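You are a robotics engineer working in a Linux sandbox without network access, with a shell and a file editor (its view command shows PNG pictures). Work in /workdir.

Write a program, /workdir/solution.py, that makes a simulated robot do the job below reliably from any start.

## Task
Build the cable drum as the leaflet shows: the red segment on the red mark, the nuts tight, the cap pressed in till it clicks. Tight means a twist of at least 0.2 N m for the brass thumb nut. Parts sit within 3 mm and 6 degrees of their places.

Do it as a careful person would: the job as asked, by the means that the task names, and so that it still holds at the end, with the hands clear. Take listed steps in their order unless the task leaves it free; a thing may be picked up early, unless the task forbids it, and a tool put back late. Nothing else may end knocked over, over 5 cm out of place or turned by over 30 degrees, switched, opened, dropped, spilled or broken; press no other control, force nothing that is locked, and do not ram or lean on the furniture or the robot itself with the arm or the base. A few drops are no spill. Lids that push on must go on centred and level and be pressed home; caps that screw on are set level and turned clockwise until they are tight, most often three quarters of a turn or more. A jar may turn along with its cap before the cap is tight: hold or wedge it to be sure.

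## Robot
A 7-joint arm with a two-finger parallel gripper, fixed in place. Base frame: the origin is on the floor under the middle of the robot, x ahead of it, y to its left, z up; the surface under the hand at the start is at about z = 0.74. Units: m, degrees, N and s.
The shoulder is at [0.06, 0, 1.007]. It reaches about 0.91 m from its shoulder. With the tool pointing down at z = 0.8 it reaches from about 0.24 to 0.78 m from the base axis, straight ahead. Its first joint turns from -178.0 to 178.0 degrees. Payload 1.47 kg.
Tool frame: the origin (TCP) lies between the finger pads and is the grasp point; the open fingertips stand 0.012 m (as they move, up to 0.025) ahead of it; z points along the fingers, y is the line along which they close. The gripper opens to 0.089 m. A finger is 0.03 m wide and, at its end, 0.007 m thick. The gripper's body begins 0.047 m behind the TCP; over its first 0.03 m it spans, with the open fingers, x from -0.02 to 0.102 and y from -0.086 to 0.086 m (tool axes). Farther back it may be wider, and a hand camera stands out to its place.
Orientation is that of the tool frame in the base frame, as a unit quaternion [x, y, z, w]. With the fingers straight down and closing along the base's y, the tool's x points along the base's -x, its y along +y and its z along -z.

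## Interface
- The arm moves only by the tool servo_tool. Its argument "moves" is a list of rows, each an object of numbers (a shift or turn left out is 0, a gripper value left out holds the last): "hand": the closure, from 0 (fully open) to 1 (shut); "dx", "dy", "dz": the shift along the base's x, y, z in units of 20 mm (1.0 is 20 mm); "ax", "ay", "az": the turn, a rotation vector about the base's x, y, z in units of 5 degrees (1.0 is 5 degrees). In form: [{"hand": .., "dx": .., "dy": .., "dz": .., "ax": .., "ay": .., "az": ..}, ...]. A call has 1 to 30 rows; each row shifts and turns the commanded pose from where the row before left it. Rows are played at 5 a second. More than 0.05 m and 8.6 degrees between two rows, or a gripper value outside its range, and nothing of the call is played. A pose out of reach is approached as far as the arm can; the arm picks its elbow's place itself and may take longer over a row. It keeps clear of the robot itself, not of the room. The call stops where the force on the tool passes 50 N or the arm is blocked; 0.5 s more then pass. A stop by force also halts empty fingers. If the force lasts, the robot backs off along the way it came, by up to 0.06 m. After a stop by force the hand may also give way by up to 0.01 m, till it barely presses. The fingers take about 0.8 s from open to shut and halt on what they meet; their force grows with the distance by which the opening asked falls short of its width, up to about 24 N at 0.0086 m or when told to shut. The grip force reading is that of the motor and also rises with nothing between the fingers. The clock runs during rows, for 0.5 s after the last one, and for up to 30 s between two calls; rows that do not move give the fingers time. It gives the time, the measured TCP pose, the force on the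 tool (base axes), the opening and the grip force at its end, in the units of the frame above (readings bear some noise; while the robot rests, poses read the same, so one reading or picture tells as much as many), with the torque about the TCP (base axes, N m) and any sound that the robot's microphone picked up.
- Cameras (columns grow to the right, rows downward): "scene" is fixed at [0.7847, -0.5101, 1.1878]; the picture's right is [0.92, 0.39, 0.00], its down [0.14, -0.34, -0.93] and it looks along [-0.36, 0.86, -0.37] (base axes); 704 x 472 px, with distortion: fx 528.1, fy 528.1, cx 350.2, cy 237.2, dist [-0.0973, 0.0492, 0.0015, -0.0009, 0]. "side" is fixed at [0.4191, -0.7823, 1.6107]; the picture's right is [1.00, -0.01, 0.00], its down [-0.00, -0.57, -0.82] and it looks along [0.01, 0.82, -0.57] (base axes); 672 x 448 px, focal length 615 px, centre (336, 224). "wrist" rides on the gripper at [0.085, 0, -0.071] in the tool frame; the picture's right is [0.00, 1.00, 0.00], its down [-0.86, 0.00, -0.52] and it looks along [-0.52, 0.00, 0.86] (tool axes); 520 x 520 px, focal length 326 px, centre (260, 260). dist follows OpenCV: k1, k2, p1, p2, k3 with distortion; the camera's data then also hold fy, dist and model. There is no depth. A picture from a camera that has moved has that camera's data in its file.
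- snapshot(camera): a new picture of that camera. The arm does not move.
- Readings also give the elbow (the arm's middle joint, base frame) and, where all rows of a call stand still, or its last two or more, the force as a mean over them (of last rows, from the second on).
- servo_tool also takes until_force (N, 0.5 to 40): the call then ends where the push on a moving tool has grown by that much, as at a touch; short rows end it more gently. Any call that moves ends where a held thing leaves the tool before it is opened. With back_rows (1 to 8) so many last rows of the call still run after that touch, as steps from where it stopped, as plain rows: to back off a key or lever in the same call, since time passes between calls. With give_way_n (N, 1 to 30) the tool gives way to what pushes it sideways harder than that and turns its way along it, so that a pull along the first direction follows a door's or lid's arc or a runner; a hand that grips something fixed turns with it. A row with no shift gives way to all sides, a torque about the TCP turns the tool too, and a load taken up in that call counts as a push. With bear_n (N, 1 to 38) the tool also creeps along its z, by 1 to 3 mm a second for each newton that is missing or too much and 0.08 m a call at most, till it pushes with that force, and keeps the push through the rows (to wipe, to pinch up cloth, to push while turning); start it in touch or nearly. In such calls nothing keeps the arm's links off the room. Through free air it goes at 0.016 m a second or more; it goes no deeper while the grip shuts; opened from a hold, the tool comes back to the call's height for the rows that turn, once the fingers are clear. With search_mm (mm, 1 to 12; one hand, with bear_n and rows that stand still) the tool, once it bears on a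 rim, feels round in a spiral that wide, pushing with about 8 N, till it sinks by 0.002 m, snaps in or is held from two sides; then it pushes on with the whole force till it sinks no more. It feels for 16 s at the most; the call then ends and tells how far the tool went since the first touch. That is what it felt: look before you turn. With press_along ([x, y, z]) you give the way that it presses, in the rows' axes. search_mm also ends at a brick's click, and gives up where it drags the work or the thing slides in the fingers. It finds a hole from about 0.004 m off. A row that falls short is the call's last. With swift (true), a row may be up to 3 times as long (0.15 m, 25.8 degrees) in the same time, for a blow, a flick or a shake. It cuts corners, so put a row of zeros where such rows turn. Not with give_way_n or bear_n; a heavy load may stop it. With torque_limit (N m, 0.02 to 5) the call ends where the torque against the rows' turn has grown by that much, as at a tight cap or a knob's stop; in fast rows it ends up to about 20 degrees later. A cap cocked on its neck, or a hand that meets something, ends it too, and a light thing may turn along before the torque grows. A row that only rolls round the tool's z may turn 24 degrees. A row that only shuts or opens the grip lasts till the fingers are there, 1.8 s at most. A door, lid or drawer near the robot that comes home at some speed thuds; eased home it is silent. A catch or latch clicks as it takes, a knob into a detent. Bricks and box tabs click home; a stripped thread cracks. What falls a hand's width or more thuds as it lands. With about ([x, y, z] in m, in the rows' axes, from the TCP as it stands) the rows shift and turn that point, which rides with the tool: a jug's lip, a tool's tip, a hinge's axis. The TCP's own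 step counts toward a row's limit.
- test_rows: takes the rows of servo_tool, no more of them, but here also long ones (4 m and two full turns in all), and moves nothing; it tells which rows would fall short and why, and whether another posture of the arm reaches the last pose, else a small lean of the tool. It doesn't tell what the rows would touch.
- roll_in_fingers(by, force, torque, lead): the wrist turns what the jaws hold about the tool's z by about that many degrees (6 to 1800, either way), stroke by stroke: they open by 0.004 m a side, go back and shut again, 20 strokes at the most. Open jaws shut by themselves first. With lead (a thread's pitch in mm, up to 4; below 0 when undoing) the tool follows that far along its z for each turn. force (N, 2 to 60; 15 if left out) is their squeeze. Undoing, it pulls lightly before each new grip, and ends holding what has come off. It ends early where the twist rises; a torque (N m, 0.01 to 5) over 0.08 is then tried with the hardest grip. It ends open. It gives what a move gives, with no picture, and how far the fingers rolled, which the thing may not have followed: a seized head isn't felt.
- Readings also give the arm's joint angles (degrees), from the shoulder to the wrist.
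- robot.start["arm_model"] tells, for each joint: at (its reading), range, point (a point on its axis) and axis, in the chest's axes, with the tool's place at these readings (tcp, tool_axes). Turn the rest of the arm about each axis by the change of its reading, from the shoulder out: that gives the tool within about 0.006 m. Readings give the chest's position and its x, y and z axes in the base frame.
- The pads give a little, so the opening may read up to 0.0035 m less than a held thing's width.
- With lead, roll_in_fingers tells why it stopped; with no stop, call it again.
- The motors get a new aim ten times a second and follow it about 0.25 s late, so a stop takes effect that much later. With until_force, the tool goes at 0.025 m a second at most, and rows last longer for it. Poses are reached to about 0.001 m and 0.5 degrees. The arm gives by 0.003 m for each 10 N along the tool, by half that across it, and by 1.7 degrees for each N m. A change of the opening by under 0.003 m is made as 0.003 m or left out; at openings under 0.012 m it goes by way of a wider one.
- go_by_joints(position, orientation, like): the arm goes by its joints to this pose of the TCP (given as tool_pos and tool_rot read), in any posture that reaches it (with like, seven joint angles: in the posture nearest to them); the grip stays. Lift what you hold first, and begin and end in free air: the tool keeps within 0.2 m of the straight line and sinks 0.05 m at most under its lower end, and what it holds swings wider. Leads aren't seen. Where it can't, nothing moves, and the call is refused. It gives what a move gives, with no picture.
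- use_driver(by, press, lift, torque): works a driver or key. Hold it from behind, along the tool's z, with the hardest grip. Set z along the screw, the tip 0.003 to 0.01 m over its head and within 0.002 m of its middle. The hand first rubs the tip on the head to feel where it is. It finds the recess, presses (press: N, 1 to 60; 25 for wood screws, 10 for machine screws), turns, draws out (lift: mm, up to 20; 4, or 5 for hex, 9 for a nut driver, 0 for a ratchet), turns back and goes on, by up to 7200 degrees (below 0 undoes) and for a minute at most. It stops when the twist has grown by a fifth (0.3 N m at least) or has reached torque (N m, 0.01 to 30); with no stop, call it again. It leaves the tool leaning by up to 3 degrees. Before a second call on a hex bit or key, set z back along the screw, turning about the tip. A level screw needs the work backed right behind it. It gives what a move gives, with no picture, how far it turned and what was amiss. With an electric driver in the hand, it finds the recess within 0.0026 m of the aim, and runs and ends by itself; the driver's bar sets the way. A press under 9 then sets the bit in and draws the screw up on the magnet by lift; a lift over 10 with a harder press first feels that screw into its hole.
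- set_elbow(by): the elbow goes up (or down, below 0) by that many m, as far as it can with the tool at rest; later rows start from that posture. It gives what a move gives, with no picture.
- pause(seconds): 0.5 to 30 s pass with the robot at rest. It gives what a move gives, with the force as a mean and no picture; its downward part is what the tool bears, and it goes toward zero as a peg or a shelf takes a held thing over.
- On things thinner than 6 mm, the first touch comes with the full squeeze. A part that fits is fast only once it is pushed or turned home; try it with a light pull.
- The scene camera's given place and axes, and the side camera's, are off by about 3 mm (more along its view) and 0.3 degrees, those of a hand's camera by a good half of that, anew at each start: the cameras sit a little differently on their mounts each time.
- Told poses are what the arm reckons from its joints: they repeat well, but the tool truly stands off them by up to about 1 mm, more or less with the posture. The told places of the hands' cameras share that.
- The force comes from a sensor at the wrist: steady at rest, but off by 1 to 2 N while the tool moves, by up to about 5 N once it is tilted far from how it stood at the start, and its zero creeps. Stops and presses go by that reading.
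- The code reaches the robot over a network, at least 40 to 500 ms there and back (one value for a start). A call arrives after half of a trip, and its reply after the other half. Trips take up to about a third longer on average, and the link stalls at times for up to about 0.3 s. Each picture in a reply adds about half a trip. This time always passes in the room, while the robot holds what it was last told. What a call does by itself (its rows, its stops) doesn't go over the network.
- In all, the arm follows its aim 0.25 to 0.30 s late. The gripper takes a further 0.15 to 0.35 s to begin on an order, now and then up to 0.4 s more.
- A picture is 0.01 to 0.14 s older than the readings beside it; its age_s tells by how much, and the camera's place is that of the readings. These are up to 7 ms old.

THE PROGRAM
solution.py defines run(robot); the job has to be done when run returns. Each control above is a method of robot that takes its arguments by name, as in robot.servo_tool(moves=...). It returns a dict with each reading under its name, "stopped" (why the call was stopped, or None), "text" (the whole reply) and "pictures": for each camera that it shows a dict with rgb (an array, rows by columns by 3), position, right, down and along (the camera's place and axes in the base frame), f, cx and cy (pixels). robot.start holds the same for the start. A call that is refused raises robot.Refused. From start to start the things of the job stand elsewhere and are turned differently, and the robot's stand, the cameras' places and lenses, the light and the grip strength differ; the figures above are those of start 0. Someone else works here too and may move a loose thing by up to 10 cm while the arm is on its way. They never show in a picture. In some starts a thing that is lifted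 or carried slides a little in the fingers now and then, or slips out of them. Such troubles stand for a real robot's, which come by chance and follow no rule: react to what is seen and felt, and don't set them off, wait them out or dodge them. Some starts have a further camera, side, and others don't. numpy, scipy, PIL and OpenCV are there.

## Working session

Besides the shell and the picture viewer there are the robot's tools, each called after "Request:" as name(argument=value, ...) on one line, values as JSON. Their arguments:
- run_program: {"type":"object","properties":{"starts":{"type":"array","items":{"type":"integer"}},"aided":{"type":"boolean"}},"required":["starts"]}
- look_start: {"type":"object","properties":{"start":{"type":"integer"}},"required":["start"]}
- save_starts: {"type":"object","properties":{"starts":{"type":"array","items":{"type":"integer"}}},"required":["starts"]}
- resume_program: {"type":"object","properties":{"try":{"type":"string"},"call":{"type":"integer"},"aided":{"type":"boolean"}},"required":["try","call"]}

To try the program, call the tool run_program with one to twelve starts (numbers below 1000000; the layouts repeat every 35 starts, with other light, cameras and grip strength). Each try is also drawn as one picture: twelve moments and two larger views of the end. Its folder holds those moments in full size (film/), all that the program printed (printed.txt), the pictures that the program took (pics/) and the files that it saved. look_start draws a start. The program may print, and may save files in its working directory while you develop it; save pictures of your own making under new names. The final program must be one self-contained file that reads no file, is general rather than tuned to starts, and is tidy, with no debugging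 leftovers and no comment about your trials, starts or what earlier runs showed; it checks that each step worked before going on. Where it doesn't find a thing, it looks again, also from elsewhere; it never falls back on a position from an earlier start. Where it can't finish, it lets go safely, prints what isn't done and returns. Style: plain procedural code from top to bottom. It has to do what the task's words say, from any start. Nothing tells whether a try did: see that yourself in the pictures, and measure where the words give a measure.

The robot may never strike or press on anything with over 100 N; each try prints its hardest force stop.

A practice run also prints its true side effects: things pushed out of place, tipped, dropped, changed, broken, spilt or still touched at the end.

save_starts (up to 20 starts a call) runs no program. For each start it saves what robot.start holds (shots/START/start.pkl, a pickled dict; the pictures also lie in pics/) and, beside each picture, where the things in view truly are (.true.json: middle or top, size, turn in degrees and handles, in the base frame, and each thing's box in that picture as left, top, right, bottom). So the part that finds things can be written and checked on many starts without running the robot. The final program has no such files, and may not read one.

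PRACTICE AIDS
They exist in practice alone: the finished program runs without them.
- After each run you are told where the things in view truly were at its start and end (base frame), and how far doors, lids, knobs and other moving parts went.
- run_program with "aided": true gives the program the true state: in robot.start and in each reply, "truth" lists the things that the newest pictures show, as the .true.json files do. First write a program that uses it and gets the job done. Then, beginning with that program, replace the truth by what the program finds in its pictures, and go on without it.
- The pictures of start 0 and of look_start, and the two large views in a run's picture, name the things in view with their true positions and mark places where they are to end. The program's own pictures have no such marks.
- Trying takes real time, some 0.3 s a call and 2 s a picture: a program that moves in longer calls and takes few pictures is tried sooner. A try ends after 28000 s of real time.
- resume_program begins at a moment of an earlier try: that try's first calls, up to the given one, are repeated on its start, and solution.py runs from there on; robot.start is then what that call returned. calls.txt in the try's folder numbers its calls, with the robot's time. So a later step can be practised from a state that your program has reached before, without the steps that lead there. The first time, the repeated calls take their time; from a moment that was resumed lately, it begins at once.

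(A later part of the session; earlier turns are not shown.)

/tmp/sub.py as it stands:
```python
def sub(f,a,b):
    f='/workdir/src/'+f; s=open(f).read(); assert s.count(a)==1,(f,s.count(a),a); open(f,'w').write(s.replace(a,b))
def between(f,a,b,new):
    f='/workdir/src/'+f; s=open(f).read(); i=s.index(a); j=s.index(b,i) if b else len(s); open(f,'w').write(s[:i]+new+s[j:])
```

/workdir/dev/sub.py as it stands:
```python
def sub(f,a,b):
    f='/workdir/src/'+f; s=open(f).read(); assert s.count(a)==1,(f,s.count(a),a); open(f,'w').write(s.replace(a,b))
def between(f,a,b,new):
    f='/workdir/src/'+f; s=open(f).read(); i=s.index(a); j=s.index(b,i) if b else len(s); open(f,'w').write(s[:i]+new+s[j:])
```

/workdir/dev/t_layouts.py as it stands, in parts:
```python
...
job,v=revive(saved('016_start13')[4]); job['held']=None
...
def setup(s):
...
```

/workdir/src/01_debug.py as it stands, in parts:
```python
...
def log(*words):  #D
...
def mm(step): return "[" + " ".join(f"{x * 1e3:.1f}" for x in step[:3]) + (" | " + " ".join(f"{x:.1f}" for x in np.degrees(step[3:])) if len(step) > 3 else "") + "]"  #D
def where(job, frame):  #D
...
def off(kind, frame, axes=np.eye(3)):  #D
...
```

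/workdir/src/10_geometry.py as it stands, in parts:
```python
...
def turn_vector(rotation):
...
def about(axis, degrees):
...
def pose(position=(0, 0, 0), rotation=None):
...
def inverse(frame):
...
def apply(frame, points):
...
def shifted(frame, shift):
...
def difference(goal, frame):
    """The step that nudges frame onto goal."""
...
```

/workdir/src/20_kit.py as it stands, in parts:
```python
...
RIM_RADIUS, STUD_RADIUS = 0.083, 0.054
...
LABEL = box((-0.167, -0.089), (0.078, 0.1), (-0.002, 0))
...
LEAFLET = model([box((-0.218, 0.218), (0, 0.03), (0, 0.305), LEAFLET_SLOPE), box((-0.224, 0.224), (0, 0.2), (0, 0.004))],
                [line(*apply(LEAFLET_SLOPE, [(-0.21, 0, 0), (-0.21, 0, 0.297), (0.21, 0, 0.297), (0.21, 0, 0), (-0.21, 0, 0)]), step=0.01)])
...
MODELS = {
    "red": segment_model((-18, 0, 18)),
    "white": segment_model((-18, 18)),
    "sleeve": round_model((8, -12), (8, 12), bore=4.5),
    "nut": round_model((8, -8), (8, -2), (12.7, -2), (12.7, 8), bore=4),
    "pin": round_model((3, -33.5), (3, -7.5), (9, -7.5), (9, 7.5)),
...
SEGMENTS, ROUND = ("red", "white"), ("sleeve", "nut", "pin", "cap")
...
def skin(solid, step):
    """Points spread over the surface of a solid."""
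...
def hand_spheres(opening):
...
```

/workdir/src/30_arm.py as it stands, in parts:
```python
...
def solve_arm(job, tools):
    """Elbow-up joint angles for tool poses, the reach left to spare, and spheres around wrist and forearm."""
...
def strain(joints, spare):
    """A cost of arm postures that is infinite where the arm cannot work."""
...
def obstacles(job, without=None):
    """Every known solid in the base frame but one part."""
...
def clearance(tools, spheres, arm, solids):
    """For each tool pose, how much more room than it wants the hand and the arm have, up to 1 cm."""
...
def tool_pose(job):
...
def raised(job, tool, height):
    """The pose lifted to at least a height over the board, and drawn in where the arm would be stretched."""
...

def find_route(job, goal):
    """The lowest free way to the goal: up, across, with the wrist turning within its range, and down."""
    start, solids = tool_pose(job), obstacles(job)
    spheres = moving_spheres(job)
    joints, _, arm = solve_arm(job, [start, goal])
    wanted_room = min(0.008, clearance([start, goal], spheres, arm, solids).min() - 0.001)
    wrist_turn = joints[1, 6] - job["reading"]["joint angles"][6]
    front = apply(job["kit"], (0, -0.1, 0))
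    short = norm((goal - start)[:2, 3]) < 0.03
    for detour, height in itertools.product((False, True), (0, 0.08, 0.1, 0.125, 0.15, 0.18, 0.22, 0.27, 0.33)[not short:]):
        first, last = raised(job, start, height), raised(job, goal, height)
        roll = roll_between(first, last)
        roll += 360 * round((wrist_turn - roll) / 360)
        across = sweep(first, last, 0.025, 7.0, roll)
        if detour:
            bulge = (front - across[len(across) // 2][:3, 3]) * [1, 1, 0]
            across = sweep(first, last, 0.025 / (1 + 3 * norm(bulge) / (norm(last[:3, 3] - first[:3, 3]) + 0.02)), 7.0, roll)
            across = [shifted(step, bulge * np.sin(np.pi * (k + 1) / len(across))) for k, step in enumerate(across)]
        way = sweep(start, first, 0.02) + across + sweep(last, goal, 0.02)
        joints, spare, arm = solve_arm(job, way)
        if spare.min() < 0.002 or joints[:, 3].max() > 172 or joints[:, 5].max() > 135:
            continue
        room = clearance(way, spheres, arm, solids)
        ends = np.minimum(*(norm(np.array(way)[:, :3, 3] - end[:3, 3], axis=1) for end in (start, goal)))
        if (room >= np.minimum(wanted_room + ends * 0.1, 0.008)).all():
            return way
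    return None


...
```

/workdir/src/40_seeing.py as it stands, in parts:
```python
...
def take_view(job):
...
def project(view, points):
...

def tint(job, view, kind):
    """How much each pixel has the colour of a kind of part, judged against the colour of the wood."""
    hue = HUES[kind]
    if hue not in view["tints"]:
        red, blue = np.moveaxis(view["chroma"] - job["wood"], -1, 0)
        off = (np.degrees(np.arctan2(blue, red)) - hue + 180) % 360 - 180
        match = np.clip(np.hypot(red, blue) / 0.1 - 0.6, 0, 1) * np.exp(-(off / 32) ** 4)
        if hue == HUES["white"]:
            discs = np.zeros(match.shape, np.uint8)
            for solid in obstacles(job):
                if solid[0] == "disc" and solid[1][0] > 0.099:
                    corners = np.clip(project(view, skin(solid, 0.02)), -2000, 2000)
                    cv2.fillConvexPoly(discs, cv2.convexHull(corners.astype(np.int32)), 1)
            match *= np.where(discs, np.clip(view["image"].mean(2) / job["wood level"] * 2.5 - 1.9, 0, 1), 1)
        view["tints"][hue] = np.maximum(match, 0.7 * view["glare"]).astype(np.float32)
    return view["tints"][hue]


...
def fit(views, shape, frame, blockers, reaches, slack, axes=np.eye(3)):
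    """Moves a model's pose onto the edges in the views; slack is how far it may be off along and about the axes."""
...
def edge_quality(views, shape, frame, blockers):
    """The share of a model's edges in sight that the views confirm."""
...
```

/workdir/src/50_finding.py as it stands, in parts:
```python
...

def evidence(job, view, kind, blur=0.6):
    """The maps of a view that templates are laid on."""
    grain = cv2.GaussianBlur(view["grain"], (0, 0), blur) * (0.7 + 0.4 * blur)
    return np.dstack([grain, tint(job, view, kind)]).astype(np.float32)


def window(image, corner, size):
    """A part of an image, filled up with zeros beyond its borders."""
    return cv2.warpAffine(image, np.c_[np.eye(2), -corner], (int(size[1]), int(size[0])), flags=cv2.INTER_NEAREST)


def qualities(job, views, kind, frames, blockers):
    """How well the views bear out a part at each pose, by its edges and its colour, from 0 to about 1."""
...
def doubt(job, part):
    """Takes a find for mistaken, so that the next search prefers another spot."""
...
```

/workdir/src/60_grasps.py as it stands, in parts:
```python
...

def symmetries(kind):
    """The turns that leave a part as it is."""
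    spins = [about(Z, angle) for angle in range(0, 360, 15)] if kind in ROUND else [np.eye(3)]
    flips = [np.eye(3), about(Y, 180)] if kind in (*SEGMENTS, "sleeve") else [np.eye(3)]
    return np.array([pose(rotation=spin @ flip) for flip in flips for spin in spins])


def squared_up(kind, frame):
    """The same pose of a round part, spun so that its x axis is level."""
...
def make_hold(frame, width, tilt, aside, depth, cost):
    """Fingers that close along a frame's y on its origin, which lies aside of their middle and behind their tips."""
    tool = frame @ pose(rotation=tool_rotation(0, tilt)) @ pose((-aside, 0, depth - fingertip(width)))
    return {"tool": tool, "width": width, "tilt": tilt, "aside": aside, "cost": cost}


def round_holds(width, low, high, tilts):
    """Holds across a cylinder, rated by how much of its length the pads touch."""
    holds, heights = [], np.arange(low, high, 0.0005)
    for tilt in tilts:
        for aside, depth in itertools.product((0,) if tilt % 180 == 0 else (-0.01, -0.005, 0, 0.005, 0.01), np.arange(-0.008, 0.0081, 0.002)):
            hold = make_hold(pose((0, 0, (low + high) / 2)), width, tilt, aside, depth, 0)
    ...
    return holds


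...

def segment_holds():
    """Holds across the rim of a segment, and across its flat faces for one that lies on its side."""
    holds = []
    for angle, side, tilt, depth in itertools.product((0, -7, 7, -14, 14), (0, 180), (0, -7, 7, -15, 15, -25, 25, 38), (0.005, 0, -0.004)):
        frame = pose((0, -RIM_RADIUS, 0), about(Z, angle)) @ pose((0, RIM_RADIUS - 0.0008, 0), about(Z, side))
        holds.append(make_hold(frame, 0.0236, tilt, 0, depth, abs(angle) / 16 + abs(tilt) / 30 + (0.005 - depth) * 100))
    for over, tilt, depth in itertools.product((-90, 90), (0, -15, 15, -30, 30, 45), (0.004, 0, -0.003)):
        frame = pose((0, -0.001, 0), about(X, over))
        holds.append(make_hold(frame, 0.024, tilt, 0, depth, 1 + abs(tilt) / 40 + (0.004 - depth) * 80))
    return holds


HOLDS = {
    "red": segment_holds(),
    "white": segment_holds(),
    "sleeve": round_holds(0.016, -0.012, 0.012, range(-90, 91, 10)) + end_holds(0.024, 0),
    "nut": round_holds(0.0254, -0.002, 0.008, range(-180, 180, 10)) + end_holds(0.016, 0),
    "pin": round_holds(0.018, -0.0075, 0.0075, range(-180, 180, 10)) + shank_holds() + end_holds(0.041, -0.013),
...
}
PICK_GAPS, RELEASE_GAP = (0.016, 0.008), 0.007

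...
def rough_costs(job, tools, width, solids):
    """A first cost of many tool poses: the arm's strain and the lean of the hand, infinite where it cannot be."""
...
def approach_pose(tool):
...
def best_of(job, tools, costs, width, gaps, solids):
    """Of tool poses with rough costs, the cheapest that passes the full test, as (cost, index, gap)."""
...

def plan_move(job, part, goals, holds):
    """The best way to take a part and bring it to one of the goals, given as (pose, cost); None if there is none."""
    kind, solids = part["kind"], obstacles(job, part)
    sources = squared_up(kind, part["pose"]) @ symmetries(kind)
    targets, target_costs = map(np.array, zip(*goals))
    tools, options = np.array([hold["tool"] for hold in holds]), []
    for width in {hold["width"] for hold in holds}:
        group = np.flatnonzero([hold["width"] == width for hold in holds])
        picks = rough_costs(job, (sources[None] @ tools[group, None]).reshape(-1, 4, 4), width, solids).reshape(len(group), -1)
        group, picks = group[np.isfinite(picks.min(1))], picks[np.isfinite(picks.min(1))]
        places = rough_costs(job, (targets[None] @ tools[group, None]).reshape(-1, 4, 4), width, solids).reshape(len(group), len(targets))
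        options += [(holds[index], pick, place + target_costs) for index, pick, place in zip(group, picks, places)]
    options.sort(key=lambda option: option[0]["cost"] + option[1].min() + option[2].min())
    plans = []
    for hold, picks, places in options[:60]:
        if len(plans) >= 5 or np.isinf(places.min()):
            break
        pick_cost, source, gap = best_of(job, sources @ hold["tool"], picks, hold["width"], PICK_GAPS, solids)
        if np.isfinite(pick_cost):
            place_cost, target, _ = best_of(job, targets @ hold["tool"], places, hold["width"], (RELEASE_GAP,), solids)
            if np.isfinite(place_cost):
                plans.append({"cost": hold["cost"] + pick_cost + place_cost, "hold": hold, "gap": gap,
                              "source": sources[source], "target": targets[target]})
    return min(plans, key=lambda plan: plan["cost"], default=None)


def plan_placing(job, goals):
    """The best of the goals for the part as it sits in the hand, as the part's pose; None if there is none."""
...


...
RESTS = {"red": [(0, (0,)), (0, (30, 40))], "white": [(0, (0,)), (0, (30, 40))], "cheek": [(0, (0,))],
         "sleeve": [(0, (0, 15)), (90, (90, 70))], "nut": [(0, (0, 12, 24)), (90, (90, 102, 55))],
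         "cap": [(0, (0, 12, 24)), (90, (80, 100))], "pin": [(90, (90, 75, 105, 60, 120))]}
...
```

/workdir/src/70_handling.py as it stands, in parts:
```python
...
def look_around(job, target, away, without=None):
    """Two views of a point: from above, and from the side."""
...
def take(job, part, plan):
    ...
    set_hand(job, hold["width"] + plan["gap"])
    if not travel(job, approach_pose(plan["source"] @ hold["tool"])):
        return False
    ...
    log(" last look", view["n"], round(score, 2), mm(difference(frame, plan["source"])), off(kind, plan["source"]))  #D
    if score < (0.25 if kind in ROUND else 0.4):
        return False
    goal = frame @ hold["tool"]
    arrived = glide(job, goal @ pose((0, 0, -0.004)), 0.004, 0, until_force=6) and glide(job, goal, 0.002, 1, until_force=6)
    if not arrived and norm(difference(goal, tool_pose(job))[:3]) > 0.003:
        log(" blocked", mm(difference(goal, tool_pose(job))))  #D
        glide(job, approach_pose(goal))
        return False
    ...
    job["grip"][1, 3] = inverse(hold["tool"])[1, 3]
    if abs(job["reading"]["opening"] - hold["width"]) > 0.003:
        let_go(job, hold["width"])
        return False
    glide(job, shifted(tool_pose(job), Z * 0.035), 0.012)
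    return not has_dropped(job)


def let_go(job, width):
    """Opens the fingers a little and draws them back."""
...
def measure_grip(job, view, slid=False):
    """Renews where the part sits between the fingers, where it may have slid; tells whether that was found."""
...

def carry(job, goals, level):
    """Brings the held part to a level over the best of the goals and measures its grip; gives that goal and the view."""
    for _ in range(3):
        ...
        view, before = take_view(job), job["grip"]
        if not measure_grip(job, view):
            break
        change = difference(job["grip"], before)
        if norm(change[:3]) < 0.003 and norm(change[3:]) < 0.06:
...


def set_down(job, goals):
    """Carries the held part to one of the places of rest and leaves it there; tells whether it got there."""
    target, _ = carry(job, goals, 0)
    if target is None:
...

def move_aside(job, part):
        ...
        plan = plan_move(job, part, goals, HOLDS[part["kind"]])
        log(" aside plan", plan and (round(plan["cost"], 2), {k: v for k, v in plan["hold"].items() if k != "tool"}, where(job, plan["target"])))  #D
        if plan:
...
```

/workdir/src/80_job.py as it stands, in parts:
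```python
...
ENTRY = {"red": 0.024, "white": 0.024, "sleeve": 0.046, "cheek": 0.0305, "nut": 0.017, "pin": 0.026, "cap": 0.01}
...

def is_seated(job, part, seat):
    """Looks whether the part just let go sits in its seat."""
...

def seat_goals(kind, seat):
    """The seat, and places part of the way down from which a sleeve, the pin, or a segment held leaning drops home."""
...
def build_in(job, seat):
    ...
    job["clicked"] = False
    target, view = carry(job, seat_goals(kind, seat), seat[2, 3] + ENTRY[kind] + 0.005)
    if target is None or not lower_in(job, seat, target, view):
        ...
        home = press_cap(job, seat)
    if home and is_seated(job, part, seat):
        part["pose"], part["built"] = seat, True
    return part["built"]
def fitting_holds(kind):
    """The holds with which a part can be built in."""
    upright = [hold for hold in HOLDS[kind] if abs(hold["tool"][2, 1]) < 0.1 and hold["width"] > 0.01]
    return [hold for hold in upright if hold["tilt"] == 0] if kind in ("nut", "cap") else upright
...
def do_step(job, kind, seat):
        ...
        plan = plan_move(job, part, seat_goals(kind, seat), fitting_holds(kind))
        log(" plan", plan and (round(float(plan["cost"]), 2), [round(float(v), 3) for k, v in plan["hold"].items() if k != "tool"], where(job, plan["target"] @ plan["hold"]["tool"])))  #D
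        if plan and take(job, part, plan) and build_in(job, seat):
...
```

```bash
cd /workdir && cat > /tmp/e.py <<'EOF'
exec(open('/workdir/dev/sub.py').read())
# tipped holds
sub('60_grasps.py','''    return {"tool": tool, "width": width, "tilt": tilt, "aside": aside, "cost": cost}
''','''    return {"tool": tool, "width": width, "tilt": tilt, "cost": cost, "tip": np.eye(4), "gaps": (0.016, 0.008)}


def tipped(hold, up, degrees):
    """The hold for fingers that come leaning sideways, so that closing them tips a segment about its length."""
    return dict(hold, tip=pose(up * 0.012 * abs(np.sin(np.radians(degrees))), about(X, degrees)), gaps=(0.02, 0.015), cost=hold["cost"] + 3 + abs(degrees) / 5)
''')
between('60_grasps.py','def segment_holds','HOLDS = {','''def segment_holds():
    """Holds across the rim of a segment, and across its flat faces for one that lies on its side."""
    holds, tips = [], (-26, -18, -10, 10, 18, 26)
    for angle, side, tilt, depth in itertools.product((0, -7, 7, -14, 14), (0, 180), (0, -7, 7, -15, 15, -25, 25, 38), (0.005, 0, -0.004)):
        frame = pose((0, -RIM_RADIUS, 0), about(Z, angle)) @ pose((0, RIM_RADIUS - 0.0008, 0), about(Z, side))
        hold = make_hold(frame, 0.0236, tilt, 0, depth, abs(angle) / 16 + abs(tilt) / 30 + (0.005 - depth) * 100)
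        holds += [hold] + [tipped(hold, Z, tip) for tip in tips if angle == 0 and depth >= 0]
    for over, tilt, depth in itertools.product((-90, 90), (0, -15, 15, -30, 30, 45), (0.004, 0, -0.003)):
        frame = pose((0, -0.001, 0), about(X, over))
        hold = make_hold(frame, 0.024, tilt, 0, depth, 1 + abs(tilt) / 40 + (0.004 - depth) * 80)
        holds += [hold] + [tipped(hold, frame[:3, 2], tip) for tip in tips]
    return holds


''')
sub('60_grasps.py','PICK_GAPS, RELEASE_GAP = (0.016, 0.008), 0.007','RELEASE_GAP = 0.007')
between('60_grasps.py','def plan_move','def plan_placing','''def plan_move(job, part, goals, holds):
    """The best way to take a part and bring it to one of the goals, given as (pose, cost); None if there is none."""
    kind, solids = part["kind"], obstacles(job, part)
    sources, (targets, target_costs) = squared_up(kind, part["pose"]) @ symmetries(kind), map(np.array, zip(*goals))
    options, plans = [], []
    for width in {hold["width"] for hold in holds}:
        group = [hold for hold in holds if hold["width"] == width]
        tools = np.array([sources @ hold["tip"] @ hold["tool"] for hold in group])
        options += zip(group, tools, rough_costs(job, tools.reshape(-1, 4, 4), width, solids).reshape(len(group), -1))
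    for hold, tools, costs in sorted(options, key=lambda option: option[0]["cost"] + option[2].min()):
        if hold["cost"] + costs.min() >= min([plan["cost"] - 0.3 for plan in plans], default=np.inf):
            break
        place_costs = target_costs + rough_costs(job, targets @ hold["tool"], hold["width"], solids)
        if hold["cost"] + costs.min() + place_costs.min() >= min([plan["cost"] - 0.3 for plan in plans], default=np.inf):
            continue
        pick_cost, source, gap = best_of(job, tools, costs, hold["width"], hold["gaps"], solids)
        if np.isfinite(pick_cost):
            place_cost, target, _ = best_of(job, targets @ hold["tool"], place_costs, hold["width"], (RELEASE_GAP,), solids)
            if np.isfinite(place_cost):
                plans.append({"cost": hold["cost"] + pick_cost + place_cost, "hold": hold, "gap": gap,
                              "source": sources[source], "target": targets[target]})
    return min(plans, key=lambda plan: plan["cost"], default=None)


''')
sub('70_handling.py','''approach_pose(plan["source"] @ hold["tool"])''','''approach_pose(plan["source"] @ hold["tip"] @ hold["tool"])''')
sub('70_handling.py','''    if score < (0.25 if kind in ROUND else 0.4):
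        return False
    goal = frame @ hold["tool"]
''','''    if score < (0.25 if kind in ROUND else 0.4):
        if not part["sure"]:
            doubt(job, part)
        return False
    frame = frame @ hold["tip"]
    goal = frame @ hold["tool"]
''')
sub('70_handling.py','''shifted(tool_pose(job), Z * 0.035), 0.012)''','''shifted(tool_pose(job), Z * (0.035 if frame[2, 3] > job["kit"][2, 3] + 0.003 else 0.02)), 0.012)''')
sub('70_handling.py','''{k: v for k, v in plan["hold"].items() if k != "tool"}''','''show_hold(plan["hold"])''')
sub('70_handling.py','''(round(plan["cost"], 2)''','''(round(float(plan["cost"]), 2)''')
sub('80_job.py','''[round(float(v), 3) for k, v in plan["hold"].items() if k != "tool"]''','''show_hold(plan["hold"])''')
open('/workdir/src/01_debug.py','a').write('''def show_hold(hold): return f"w{hold['width'] * 1e3:.0f} t{hold['tilt']} c{hold['cost']:.1f} tip{np.degrees(turn_vector(hold['tip'][:3, :3]))[0]:.0f}"  #D
''')
sub('80_job.py','''if abs(hold["tool"][2, 1]) < 0.1 and hold["width"] > 0.01]''','''if abs(hold["tool"][2, 1]) < 0.1 and hold["width"] > 0.01 and hold["tip"][2, 2] == 1]''')
# masks
sub('40_seeing.py','''def tint(job''','''def silhouettes(view, point_sets):
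    """A mask of the picture that covers the convex hull of each set of points."""
    mask = np.zeros(view["image"].shape[:2], np.uint8)
    for points in point_sets:
        cv2.fillConvexPoly(mask, cv2.convexHull(np.clip(project(view, points), -2000, 2000).astype(np.int32)), 1)
    return mask


def tint(job''')
between('40_seeing.py','            discs = np.zeros(match.shape','            match *=','''            discs = silhouettes(view, [skin(solid, 0.02) for solid in obstacles(job) if solid[0] == "disc" and solid[1][0] > 0.099])
''')
between('50_finding.py','def evidence','def window','''def evidence(job, view, kind, blur=0.6):
    """The maps of a view that templates are laid on; for a loose sleeve, with the other pale things blanked out."""
    maps = np.dstack([cv2.GaussianBlur(view["grain"], (0, 0), blur) * (0.7 + 0.4 * blur), tint(job, view, kind)]).astype(np.float32)
    if kind == "sleeve" and not job["held"]:
        pale = [apply(job["kit"], skin(LABEL, 1)), apply(job["leaflet"], LEAFLET["edges"][:, :3])]
        pale += [apply(part["pose"], piece) for part in job["parts"] if part["kind"] in SEGMENTS and not part["built"]
                 for piece in MODELS["white"]["pieces"]]
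        maps[cv2.dilate(silhouettes(view, pale), np.ones((3, 3), np.uint8)) > 0] = 0
    return maps


''')
# seated
between('80_job.py','def is_seated','def seat_goals','''def shows_seated(job, views, part, seat):
    """Whether the views show a part in its seat."""
    if not views:
        return False
    shape, blockers = MODELS[part["kind"]], obstacles(job, part)
    frame = fit(views, shape, seat, blockers, (4, 3, 2), (0.001, 0.001, 0.0003, 0.005, 0.005, 0.01))
    score = edge_quality(views, shape, frame, blockers)
    log("  seated", [view["n"] for view in views], round(score, 2), mm(difference(frame, seat)), off(part["kind"], seat))  #D
    return score > 0.3 and norm((frame - seat)[:3, 3]) < 0.002


''')
sub('80_job.py','''    if home and is_seated(job, part, seat):
''','''    if home and (shows_seated(job, [take_view(job)], part, seat) or shows_seated(job, look_around(job, seat[:3, 3], 0.16), part, seat)):
''')
# routes
sub('30_arm.py','''def find_route(job, goal):''','''def over_board(job, tool):
    """The pose drawn back from the table's front edge, so that what the hand carries is over the board."""
    if not job["held"]:
        return tool
    return shifted(tool, job["kit"][:3, 1] * max(-0.135 - (inverse(job["kit"]) @ tool @ job["grip"])[1, 3], 0))


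def find_route(job, goal):''')
sub('30_arm.py','''        first, last = raised(job, start, height), raised(job, goal, height)
''','''        first, last = (raised(job, over_board(job, end) if height and not detour else end, height) for end in (start, goal))
''')
EOF
python3 /tmp/e.py; (python3 dev/t_layouts.py 16 17 3 5 7 14 26 > /tmp/a.txt 2>&1 & python3 dev/t_layouts.py 18 29 27 31 34 > /tmp/b.txt 2>&1; wait); cat /tmp/a.txt /tmp/b.txt | cut -c1-330; python3 dev/t_regrasp.py white back:90,back:-90,back:0 8
```

```text
16 white:STUCK[-385.3 99.2 11.4] tilt 17 yaw 15,1 white:STUCK[-385.3 99.2 11.4] tilt 17 yaw 15,FAIL nut:a24(7),0
17 white:STUCK[-351.4 122.6 -1.3] tilt 0 yaw -176,1 white:STUCK[-351.4 122.6 -1.3] tilt 0 yaw -176,FAIL nut:a90(5),0 nut:a24(2),0
3 sleeve:a15(6),0
5 nut:a0(1),0 pin:a90(3),3
7 white:a0(4),0 nut:a24(7),a0(0),0
14 sleeve:a15(5),0 nut:a24(5),a24(4),0
26 nut:a24(7),a0(2),0
18 white:a40(14),0 nut:a12(1),0
29 white:a0(8),0
27 pin:a120(4),3
31 sleeve:a90(3),0
34 nut:a12(4),a12(3),0
white back:90 ok 7 / 8 steps [0 7] 0.4s e.g. 40(14.2,0) seat(0.0,0) | 40(4.9,0) seat(0.0,0)
     STUCK s16 seat1 [-418.7 124.2] yaw188
white back:-90 ok 6 / 8 steps [0 6] 0.5s e.g. STUCK s2 seat2 [-321.4 127.9] yaw176 | 40(14.5,0) seat(0.0,0)
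     STUCK s2 seat2 [-321.4 127.9] yaw176
     STUCK s25 seat4 [-315.0 119.5] yaw179
white back:0 ok 7 / 8 steps [3 4] 0.2s e.g. 0(12.2,15) seat(0.3,-7) | seat(1.3,15)
     STUCK s16 seat2 [-402.0 147.4] yaw196
```

```bash
cd /workdir && cat > /tmp/t.py <<'EOF'
src=open('/workdir/dev/t_layouts.py').read().split("if __name__")[0]; exec(src)
for s,uv in ((16,(-.385,.099)),(17,(-.351,.122))):
    setup(s); part=min(job['parts'],key=lambda p:norm(apply(inverse(job['kit']),p['pose'][:3,3])[:2]-uv))
    job['parts']=[p for p in job['parts'] if p is part or p['kind'] not in SEGMENTS]
    print(s,part['pose'][:3,3],job['arm'],where(job,job['leaflet'])); rows=[]
    for h in HOLDS['white']:
        for sym in symmetries('white'):
            t=part['pose']@sym@h['tip']@h['tool']
            if t[2,2]>-.3: continue
            j,sp,arm=solve_arm(job,[t]); S=obstacles(job,part)
            if sp[0]>-.0 and np.isfinite(strain(j,sp+.01)[0]):
                r=[clearance([t],hand_spheres(.0386),arm,[o])[0] for o in S]; k=np.argmin(r)
                rows.append((min(r[k]*3,sp[0]-.005),show_hold(h),j[0].round(),round(sp[0]*1e3),round(r[k]*1e3,1),np.round(S[k][1],3)))
    for r in sorted(rows,key=lambda r:-r[0])[:6]: print(r[1:])
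    print(len(rows))
EOF
python3 /tmp/t.py | cut -c1-300
```

```text
16 [0.34  0.765 0.764] {'shoulder': array([0.06 , 0.   , 1.007]), 'links': array([[ 0.053,  0.293],
       [-0.078,  0.342],
       [-0.076,  0.247]])} [-7.8 127.7 -13.0] tilt 0 yaw 0
('w24 t-25 c9.5 tip26', array([68., 76.,  0., 32.,  9., 52., 86.]), 2, np.float64(5.0), array([0.38 , 0.135]))
('w24 t25 c9.5 tip26', array([ 68.,  76.,   0.,  32.,   9.,  52., -94.]), 2, np.float64(5.0), array([0.38 , 0.135]))
('w24 t-15 c9.2 tip26', array([71., 79.,  0., 26., -5., 55., 97.]), 0, np.float64(6.8), array([0.38 , 0.135]))
('w24 t15 c9.2 tip26', array([ 71.,  79.,   0.,  26.,  -5.,  55., -83.]), 0, np.float64(6.8), array([0.38 , 0.135]))
('w24 t30 c10.5 tip26', array([ 57.,  71.,   0.,  58., -86., -23., -21.]), 30, np.float64(-11.3), array([0.38 , 0.135]))
('w24 t30 c10.3 tip26', array([ 57.,  73.,   0.,  54., -91., -23., -15.]), 24, np.float64(-13.0), array([0.38 , 0.135]))
49
17 [0.451 0.686 0.752] {'shoulder': array([0.06 , 0.   , 1.007]), 'links': array([[ 0.053,  0.293],
       [-0.077,  0.343],
       [-0.076,  0.247]])} [-23.5 129.5 -13.0] tilt 0 yaw -0
('w24 t0 c7.1 tip-18', array([ 61.,  69.,   0.,  45.,  -5.,  48., -75.]), 12, np.float64(-5.4), array([0.38 , 0.135]))
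('w24 t0 c7.1 tip-18', array([ 61.,  69.,   0.,  45.,  -5.,  48., 105.]), 12, np.float64(-5.4), array([0.38 , 0.135]))
('w24 t25 c7.9 tip-18', array([  55.,   68.,    0.,   50.,   33.,   47., -108.]), 18, np.float64(-6.4), array([0.38 , 0.135]))
('w24 t-25 c7.9 tip-18', array([55., 68.,  0., 50., 33., 47., 72.]), 18, np.float64(-6.4), array([0.38 , 0.135]))
('w24 t7 c7.3 tip-18', array([ 59.,  67.,   0.,  50.,   5.,  44., -84.]), 18, np.float64(-6.5), array([0.38 , 0.135]))
('w24 t-7 c7.3 tip-18', array([59., 67.,  0., 50.,  5., 44., 96.]), 18, np.float64(-6.5), array([0.38 , 0.135]))
85
```

```bash
cd /workdir && cat > /tmp/e.py <<'EOF'
exec(open('/workdir/dev/sub.py').read())
between('60_grasps.py','def tipped','def round_holds','''def skewed(hold, frame, axis, degrees):
    """The hold for fingers that come askew and wide open, so that closing them turns a segment about an axis of a frame."""
    rise = frame[:3, 2] * 0.012 * norm(np.cross(axis, Z)) * abs(np.sin(np.radians(degrees)))
    tip = shifted(frame @ pose(rotation=about(axis, degrees)) @ inverse(frame), rise)
    x, y, z = apply(inverse(tip @ hold["tool"]), MODELS["white"]["edges"][:, :3]).T
    gap = round(2 * abs(y[(abs(x) < 0.017) & (z < 0.03)]).max(initial=0.012) - hold["width"], 3)
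    return dict(hold, tip=tip, gaps=(gap + 0.012, gap + 0.007), cost=hold["cost"] + 3 + abs(degrees) / 5)


''')
sub('60_grasps.py','''tips = [], (-26, -18, -10, 10, 18, 26)''','''skews = [], (-32, -25, -18, -10, 10, 18, 25, 32)''')
sub('60_grasps.py','''        holds += [hold] + [tipped(hold, Z, tip) for tip in tips if angle == 0 and depth >= 0]
''','''        holds += [hold] + [skewed(hold, frame, X, skew) for skew in skews if angle == 0 and depth >= 0]
        holds += [skewed(hold, frame, Z, skew) for skew in skews if abs(angle) != 7 and abs(tilt) > 20]
''')
sub('60_grasps.py','''[tipped(hold, frame[:3, 2], tip) for tip in tips]''','''[skewed(hold, frame, axis, skew) for skew in skews for axis in (X, Z)]''')
sub('01_debug.py','''tip{np.degrees(turn_vector(hold['tip'][:3, :3]))[0]:.0f}"''','''g{hold['gaps'][0] * 1e3:.0f}" + (f" tip{np.degrees(turn_vector(hold['tip'][:3, :3])).round()}" if hold['tip'][:3, :3].trace() < 2.999 else "")''')
sub('80_job.py','''hold["tip"][2, 2] == 1]''','''np.allclose(hold["tip"], np.eye(4))]''')
EOF
python3 /tmp/e.py; sed -i 's/seq.append(f"a{t:.0f}({plan\[.cost.\]:.0f})")/seq.append(f"a{t:.0f}({plan['"'cost'"']:.0f} {show_hold(plan['"'hold'"'])})")/' dev/t_layouts.py; python3 /tmp/t.py | cut -c1-200;  python3 dev/t_layouts.py 16 17 18 29; python3 dev/t_regrasp.py white back:90,back:-90,back:0 8
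```

```text
16 [0.34  0.765 0.764] {'shoulder': array([0.06 , 0.   , 1.007]), 'links': array([[ 0.053,  0.293],
       [-0.078,  0.342],
       [-0.076,  0.247]])} [-7.8 127.7 -13.0] tilt 0 yaw 0
('w24 t-15 c10.4 g14 tip[32.  0.  0.]', array([71., 66.,  0., 53., -8., 35., 99.]), 22, np.float64(5.7), array([0.38 , 0.135]))
('w24 t15 c10.4 g14 tip[32. -0.  0.]', array([ 71.,  66.,   0.,  53.,  -8.,  35., -81.]), 22, np.float64(5.7), array([0.38 , 0.135]))
('w24 t38 c12.4 g35 tip[  0.   0. -32.]', array([ 67.,  66.,   0.,  52.,  12.,  39., -47.]), 20, np.float64(10.0), array([0.2, 0.2]))
('w24 t38 c12.0 g35 tip[  0.   0. -32.]', array([ 67.,  67.,   0.,  50.,  12.,  40., -47.]), 18, np.float64(7.3), array([0.38 , 0.135]))
('w24 t-25 c10.7 g27 tip[32.  0.  0.]', array([69., 66.,  0., 53., 11., 35., 81.]), 22, np.float64(4.3), array([0.38 , 0.135]))
('w24 t25 c10.7 g27 tip[32. -0.  0.]', array([ 69.,  66.,   0.,  53.,  11.,  35., -99.]), 22, np.float64(4.3), array([0.38 , 0.135]))
112
17 [0.451 0.686 0.752] {'shoulder': array([0.06 , 0.   , 1.007]), 'links': array([[ 0.053,  0.293],
       [-0.077,  0.343],
       [-0.076,  0.247]])} [-23.5 129.5 -13.0] tilt 0 yaw -0
('w24 t25 c11.1 g59 tip[  0.   0. -32.]', array([ 55.,  74.,   0.,  38.,  24.,  55., -63.]), 5, np.float64(-4.0), array([0.38 , 0.135]))
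('w24 t-25 c11.1 g59 tip[  0.   0. -32.]', array([ 55.,  74.,   0.,  38.,  24.,  55., 117.]), 5, np.float64(-4.0), array([0.38 , 0.135]))
('w24 t25 c12.0 g77 tip[  0.   0. -32.]', array([ 58.,  67.,   0.,  50.,  21.,  43., -47.]), 18, np.float64(-4.0), array([0.38 , 0.135]))
('w24 t25 c10.6 g55 tip[  0.   0. -25.]', array([ 57.,  71.,   0.,  43.,  22.,  49., -55.]), 10, np.float64(-4.0), array([0.38 , 0.135]))
('w24 t25 c9.2 g39 tip[  0.   0. -18.]', array([ 56.,  78.,   0.,  30.,  23.,  58., -60.]), 1, np.float64(-4.0), array([0.38 , 0.135]))
('w24 t-25 c12.0 g77 tip[  0.   0. -32.]', array([ 58.,  67.,   0.,  50.,  21.,  43., 133.]), 18, np.float64(-4.0), array([0.38 , 0.135]))
187
16 white:a0(12 w24 t-15 c10.4 g14 tip[32.  0.  0.]),1 nut:a24(7 w25 t90 c0.2 g16),0
17 white:STUCK[-351.4 122.6 -1.3] tilt 0 yaw -176,1 white:STUCK[-351.4 122.6 -1.3] tilt 0 yaw -176,FAIL nut:a90(5 w25 t-130 c0.9 g16),0 nut:a24(2 w25 t-70 c0.2 g16),0
18 white:a40(13 w24 t0 c8.2 g16 tip[-18.   0.   0.]),0 nut:a12(1 w25 t-60 c0.3 g16),0
29 white:a0(8 w24 t0 c7.1 g16 tip[18.  0.  0.]),0
white back:90 ok 8 / 8 steps [0 8] 0.8s e.g. 40(13.8,0) seat(0.0,0) | 40(4.9,0) seat(0.0,0)
white back:-90 ok 6 / 8 steps [0 6] 0.6s e.g. STUCK s2 seat2 [-321.4 127.9] yaw176 | 40(14.2,0) seat(0.0,0)
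     STUCK s2 seat2 [-321.4 127.9] yaw176
     STUCK s25 seat4 [-315.0 119.5] yaw179
white back:0 ok 7 / 8 steps [3 4] 0.3s e.g. 0(11.8,7) seat(0.3,-7) | seat(1.3,15)
     STUCK s16 seat2 [-402.0 147.4] yaw196
```

```bash
cd /workdir && cat > /tmp/e.py <<'EOF'
exec(open('/workdir/dev/sub.py').read())
sub('60_grasps.py','''    x, y, z = apply(inverse(tip @ hold["tool"]), MODELS["white"]["edges"][:, :3]).T
    gap = round(2 * abs(y[(abs(x) < 0.017) & (z < 0.03)]).max(initial=0.012) - hold["width"], 3)
''','''    x, y, z = apply(inverse(tip @ hold["tool"]), SEGMENT_SKIN).T
    gap = round(2 * abs(y[(abs(x) < 0.016) & (z < 0.026)]).max(initial=0.012) - hold["width"], 3)
''')
sub('60_grasps.py','''def symmetries''','''SEGMENT_SKIN = skin(MODELS["white"]["solids"][0], 0.003)


def symmetries''')
between('60_grasps.py','def segment_holds','    for over, tilt','''def segment_holds():
    """Holds across the rim of a segment, and across its flat faces for one that lies on its side."""
    holds, skews = [], (-32, -25, -18, -10, 10, 18, 25, 32)
    for angle, side, tilt in itertools.product((0, -7, 7, -14, 14), (0, 180), (0, -7, 7, -15, 15, -25, 25, 38)):
        frame = pose((0, -RIM_RADIUS, 0), about(Z, angle)) @ pose((0, RIM_RADIUS - 0.0008, 0), about(Z, side))
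        upper_half = (-0.0023 - 0.015 * abs(np.sin(np.radians(tilt)))) / np.cos(np.radians(tilt))
        for depth in (0.005, 0, -0.004, upper_half):
            hold = make_hold(frame, 0.0236, tilt, 0, depth, abs(angle) / 16 + abs(tilt) / 30 + (0.005 - depth) * 100 + 2 * (depth < -0.005))
            holds += [hold] + [skewed(hold, frame, X, skew) for skew in skews if angle == 0 and depth >= 0]
            holds += [skewed(hold, frame, Z, skew) for skew in skews if abs(angle) != 7 and abs(tilt) > 20 and depth in (0, upper_half)]
''')
EOF
python3 /tmp/e.py; python3 /tmp/t.py | cut -c1-200 | tail -7;  time python3 dev/t_layouts.py 16 17 18 29 | cut -c1-200; python3 dev/t_regrasp.py white back:0 12
```

```text
('w24 t25 c14.6 g71 tip[  0.   0. -32.]', array([ 58.,  66.,   0.,  52.,  21.,  43., -48.]), 20, np.float64(1.0), array([0.38 , 0.135]))
('w24 t25 c13.2 g50 tip[  0.   0. -25.]', array([ 57.,  69.,   0.,  45.,  22.,  49., -55.]), 12, np.float64(1.0), array([0.38 , 0.135]))
('w24 t-25 c14.6 g71 tip[  0.   0. -32.]', array([ 58.,  66.,   0.,  52.,  21.,  43., 132.]), 20, np.float64(1.0), array([0.38 , 0.135]))
('w24 t-25 c13.2 g50 tip[  0.   0. -25.]', array([ 57.,  69.,   0.,  45.,  22.,  49., 125.]), 12, np.float64(1.0), array([0.38 , 0.135]))
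('w24 t38 c14.6 g56 tip[  0.   0. -32.]', array([ 53.,  63.,   0.,  59.,  46.,  43., -85.]), 32, np.float64(0.9), array([0.38 , 0.135]))
('w24 t38 c13.2 g51 tip[  0.   0. -25.]', array([ 51.,  69.,   0.,  49.,  44.,  52., -87.]), 17, np.float64(0.9), array([0.38 , 0.135]))
176
16 white:a0(12 w24 t-15 c10.4 g19 tip[32.  0.  0.]),1 nut:a24(7 w25 t90 c0.2 g16),0
17 white:a0(15 w24 t38 c12.7 g48 tip[  0.   0. -18.]),1 nut:a90(5 w25 t-130 c0.9 g16),0 nut:a24(2 w25 t-70 c0.2 g16),0
18 white:a40(13 w24 t0 c8.2 g16 tip[-18.   0.   0.]),0 nut:a12(1 w25 t-60 c0.3 g16),0
29 white:a0(8 w24 t0 c7.1 g16 tip[18.  0.  0.]),0
white back:0 ok 12 / 12 steps [4 8] 0.3s e.g. 0(14.0,38) seat(2.3,0) | seat(2.2,-7)
real	0m34.615s
user	0m40.669s
sys	0m0.900s
```

```bash
cd /workdir && cat > /tmp/e.py <<'EOF'
exec(open('/workdir/dev/sub.py').read())
sub('70_handling.py','''    if abs(job["reading"]["opening"] - hold["width"]) > 0.003:
        let_go(job, hold["width"])
''','''    if not -0.003 < job["reading"]["opening"] - hold["width"] < hold["gaps"][1] - 0.005:
        let_go(job, max(job["reading"]["opening"], hold["width"]))
''')
sub('70_handling.py','''def carry(job, goals, level):
    """Brings the held part to a level over the best of the goals and measures its grip; gives that goal and the view."""''','''def carry(job, goals, level=0.0, exact=False):
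    """Brings the held part over the best of the goals, at least to a level, and measures its grip; gives that goal and the view."""''')
sub('70_handling.py','''        if not measure_grip(job, view):
            break
''','''        if not measure_grip(job, view) and exact:
            break
''')
sub('70_handling.py','carry(job, goals, 0)','carry(job, goals)')
sub('80_job.py','seat[2, 3] + ENTRY[kind] + 0.005)','seat[2, 3] + ENTRY[kind] + 0.005, exact=True)')
EOF
python3 /tmp/e.py; dev/build.sh
```

```text
(no output)
```

Request:
run_program(starts=[17,18,16,27], aided=true)

```text
start 17: the program ran to its end; ended at 2431 s after 952 calls; force stops 0; side effects: none; picture: runs/017_start17/film.png
truly, at the start (base frame, m): red rim segment middle [0.446, 0.481, 0.765], turned -28.0 degrees; white rim segment middle [0.302, 0.614, 0.752], turned 36.0 degrees; white rim segment middle [0.518, 0.524, 0.765], turned -47.0 degrees; white rim segment middle [0.454, 0.69, 0.752], turned -39.0 degrees; white rim segment middle [0.404, 0.411, 0.765], turned -44.0 degrees; white rim segment middle [0.341, 0.401, 0.765], turned 145.0 degrees; top drum cheek middle [0.793, 0.171, 0.771], turned -45.0 degrees; spacer sleeve middle [0.262, 0.525, 0.766], turned 109.0 degrees; spacer sleeve middle [0.432, 0.269, 0.748], turned -42.0 degrees; spacer sleeve middle [0.518, 0.251, 0.766], turned -45.0 degrees; anchor pin middle [0.709, 0.061, 0.774], turned 104.0 degrees; brass thumb nut middle [0.561, 0.208, 0.761], turned -45.0 degrees; brass thumb nut middle [0.562, 0.123, 0.748], turned -151.0 degrees; brass thumb nut middle [0.646, 0.123, 0.761], turned -45.0 degrees; shaft cap middle [0.677, 0.095, 0.763], turned 137.0 degrees; drum parts board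 middle [0.592, 0.33, 0.76], turned -45.0 degrees
truly, at the end (base frame, m): red rim segment middle [0.557, 0.297, 0.799], turned -46.0 degrees; white rim segment middle [0.633, 0.276, 0.799], turned 15.0 degrees; white rim segment middle [0.669, 0.406, 0.799], turned 135.0 degrees; white rim segment middle [0.538, 0.373, 0.799], turned -106.0 degrees; white rim segment middle [0.689, 0.331, 0.799], turned 75.0 degrees; white rim segment middle [0.594, 0.427, 0.799], turned -166.0 degrees; top drum cheek middle [0.613, 0.351, 0.822], turned -46.0 degrees; spacer sleeve middle [0.628, 0.404, 0.8], turned -177.0 degrees; spacer sleeve middle [0.651, 0.312, 0.8], turned -106.0 degrees; spacer sleeve middle [0.561, 0.338, 0.8], turned 52.0 degrees; anchor pin middle [0.554, 0.294, 0.811], turned 74.0 degrees; brass thumb nut middle [0.651, 0.313, 0.824], turned -59.0 degrees; brass thumb nut middle [0.561, 0.338, 0.824], turned -151.0 degrees; brass thumb nut middle [0.628, 0.404, 0.824], turned -58.0 degrees; shaft cap middle [0.613, 0.352, 0.844], turned 138.0 degrees; drum hub middle [0.613, 0.352, 0.798], turned -46.0 degrees
The drum is built.

start 18: the program ran to its end; ended at 1389 s after 489 calls; force stops 0; side effects: none; picture: runs/017_start18/film.png
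truly, at the start (base frame, m): red rim segment middle [0.355, 0.503, 0.765], turned -43.0 degrees; white rim segment middle [0.229, 0.664, 0.763], turned -39.0 degrees; white rim segment middle [0.411, 0.56, 0.765], turned -47.0 degrees; white rim segment middle [0.381, 0.708, 0.755], turned 143.0 degrees; white rim segment middle [0.298, 0.447, 0.765], turned -44.0 degrees; white rim segment middle [0.198, 0.6, 0.765], turned 133.0 degrees; top drum cheek middle [0.687, 0.206, 0.771], turned -45.0 degrees; spacer sleeve middle [0.243, 0.439, 0.766], turned 12.0 degrees; spacer sleeve middle [0.2, 0.48, 0.766], turned -168.0 degrees; spacer sleeve middle [0.315, 0.308, 0.748], turned -43.0 degrees; anchor pin middle [0.646, 0.052, 0.776], turned -45.0 degrees; brass thumb nut middle [0.424, 0.223, 0.752], turned -35.0 degrees; brass thumb nut middle [0.277, 0.39, 0.761], turned 176.0 degrees; brass thumb nut middle [0.382, 0.304, 0.761], turned 20.0 degrees; shaft cap middle [0.566, 0.142, 0.763], turned -34.0 degrees; drum hub middle [0.507, 0.387, 0.798], turned -45.0 degrees
truly, at the end (base frame, m): red rim segment middle [0.451, 0.332, 0.799], turned -45.0 degrees; white rim segment middle [0.488, 0.463, 0.799], turned -166.0 degrees; white rim segment middle [0.563, 0.441, 0.799], turned 134.0 degrees; white rim segment middle [0.432, 0.408, 0.799], turned 75.0 degrees; white rim segment middle [0.583, 0.365, 0.799], turned 74.0 degrees; white rim segment middle [0.527, 0.311, 0.799], turned 15.0 degrees; top drum cheek middle [0.507, 0.386, 0.822], turned -46.0 degrees; spacer sleeve middle [0.544, 0.348, 0.8], turned -26.0 degrees; spacer sleeve middle [0.522, 0.439, 0.8], turned -124.0 degrees; spacer sleeve middle [0.455, 0.374, 0.8], turned -151.0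 degrees; anchor pin middle [0.646, 0.052, 0.776], turned -45.0 degrees; brass thumb nut middle [0.221, 0.491, 0.761], turned 88.0 degrees; brass thumb nut middle [0.287, 0.423, 0.761], turned -169.0 degrees; brass thumb nut middle [0.522, 0.439, 0.824], turned 1.0 degrees; shaft cap middle [0.566, 0.142, 0.763], turned -34.0 degrees; drum hub middle [0.507, 0.387, 0.798], turned -46.0 degrees
Not done, still to be built in: brass thumb nut, brass thumb nut, brass thumb nut, anchor pin, shaft cap.

start 16: the program ran to its end; ended at 2005 s after 459 calls; force stops 0; side effects: none; picture: runs/017_start16/film.png
truly, at the start (base frame, m): red rim segment middle [0.38, 0.548, 0.765], turned -154.0 degrees; white rim segment middle [0.316, 0.633, 0.765], turned 142.0 degrees; white rim segment middle [0.447, 0.595, 0.765], turned -47.0 degrees; white rim segment middle [0.338, 0.761, 0.765], turned 152.0 degrees; white rim segment middle [0.334, 0.482, 0.765], turned -44.0 degrees; white rim segment middle [0.192, 0.627, 0.763], turned 138.0 degrees; top drum cheek middle [0.723, 0.242, 0.771], turned -45.0 degrees; spacer sleeve middle [0.236, 0.505, 0.766], turned 134.0 degrees; spacer sleeve middle [0.411, 0.358, 0.766], turned -45.0 degrees; spacer sleeve middle [0.303, 0.457, 0.766], turned 121.0 degrees; anchor pin middle [0.682, 0.088, 0.776], turned -45.0 degrees; brass thumb nut middle [0.453, 0.254, 0.752], turned 135.0 degrees; brass thumb nut middle [0.515, 0.222, 0.761], turned -120.0 degrees; brass thumb nut middle [0.576, 0.194, 0.761], turned -45.0 degrees; shaft cap middle [0.627, 0.139, 0.763], turned -45.0 degrees
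truly, at the end (base frame, m): red rim segment middle [0.486, 0.367, 0.799], turned -46.0 degrees; white rim segment middle [0.562, 0.346, 0.799], turned 14.0 degrees; white rim segment middle [0.599, 0.477, 0.799], turned 134.0 degrees; white rim segment middle [0.467, 0.443, 0.799], turned -105.0 degrees; white rim segment middle [0.618, 0.401, 0.799], turned 74.0 degrees; white rim segment middle [0.524, 0.498, 0.799], turned -166.0 degrees; top drum cheek middle [0.543, 0.422, 0.822], turned -46.0 degrees; spacer sleeve middle [0.49, 0.409, 0.8], turned 120.0 degrees; spacer sleeve middle [0.557, 0.474, 0.8], turned 59.0 degrees; spacer sleeve middle [0.58, 0.383, 0.8], turned 30.0 degrees; anchor pin middle [0.483, 0.364, 0.811], turned -45.0 degrees; brass thumb nut middle [0.49, 0.409, 0.824], turned 114.0 degrees; brass thumb nut middle [0.58, 0.383, 0.824], turned -131.0 degrees; brass thumb nut middle [0.557, 0.474, 0.824], turned -25.0 degrees; shaft cap middle [0.543, 0.422, 0.844], turned -44.0 degrees; drum hub middle [0.543, 0.422, 0.798], turned -46.0 degrees
The drum is built.

start 27: the program ran to its end; ended at 1505 s after 481 calls; force stops 0; side effects: none; picture: runs/017_start27/film.png
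truly, at the start (base frame, m): red rim segment middle [0.425, 0.362, 0.765], turned -43.0 degrees; white rim segment middle [0.319, 0.486, 0.765], turned 158.0 degrees; white rim segment middle [0.482, 0.418, 0.765], turned -47.0 degrees; white rim segment middle [0.348, 0.566, 0.763], turned 142.0 degrees; white rim segment middle [0.369, 0.305, 0.765], turned -44.0 degrees; white rim segment middle [0.285, 0.417, 0.765], turned 121.0 degrees; top drum cheek middle [0.758, 0.065, 0.771], turned -45.0 degrees; spacer sleeve middle [0.409, 0.218, 0.766], turned -45.0 degrees; spacer sleeve middle [0.433, 0.131, 0.748], turned -44.0 degrees; spacer sleeve middle [0.274, 0.283, 0.748], turned -46.0 degrees; anchor pin middle [0.667, -0.065, 0.774], turned -51.0 degrees; brass thumb nut middle [0.526, 0.102, 0.761], turned -45.0 degrees; brass thumb nut middle [0.482, 0.129, 0.761], turned -35.0 degrees; brass thumb nut middle [0.606, -0.001, 0.761], turned 69.0 degrees; shaft cap middle [0.66, -0.033, 0.763], turned -46.0 degrees; drum parts board middle [0.557, 0.224, 0.76], turned -45.0 degrees
truly, at the end (base frame, m): red rim segment middle [0.522, 0.19, 0.799], turned -45.0 degrees; white rim segment middle [0.634, 0.301, 0.799], turned 135.0 degrees; white rim segment middle [0.502, 0.266, 0.799], turned -106.0 degrees; white rim segment middle [0.654, 0.224, 0.799], turned 75.0 degrees; white rim segment middle [0.558, 0.321, 0.799], turned -166.0 degrees; white rim segment middle [0.598, 0.169, 0.799], turned 14.0 degrees; top drum cheek middle [0.578, 0.245, 0.822], turned -46.0 degrees; spacer sleeve middle [0.592, 0.297, 0.8], turned 27.0 degrees; spacer sleeve middle [0.616, 0.207, 0.8], turned 165.0 degrees; spacer sleeve middle [0.526, 0.232, 0.8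], turned -45.0 degrees; anchor pin middle [0.519, 0.187, 0.811], turned -88.0 degrees; brass thumb nut middle [0.592, 0.297, 0.824], turned -44.0 degrees; brass thumb nut middle [0.526, 0.232, 0.824], turned -65.0 degrees; brass thumb nut middle [0.616, 0.207, 0.824], turned 56.0 degrees; shaft cap middle [0.578, 0.245, 0.844], turned -41.0 degrees; drum hub middle [0.578, 0.245, 0.798], turned -45.0 degrees
The drum is built.
```

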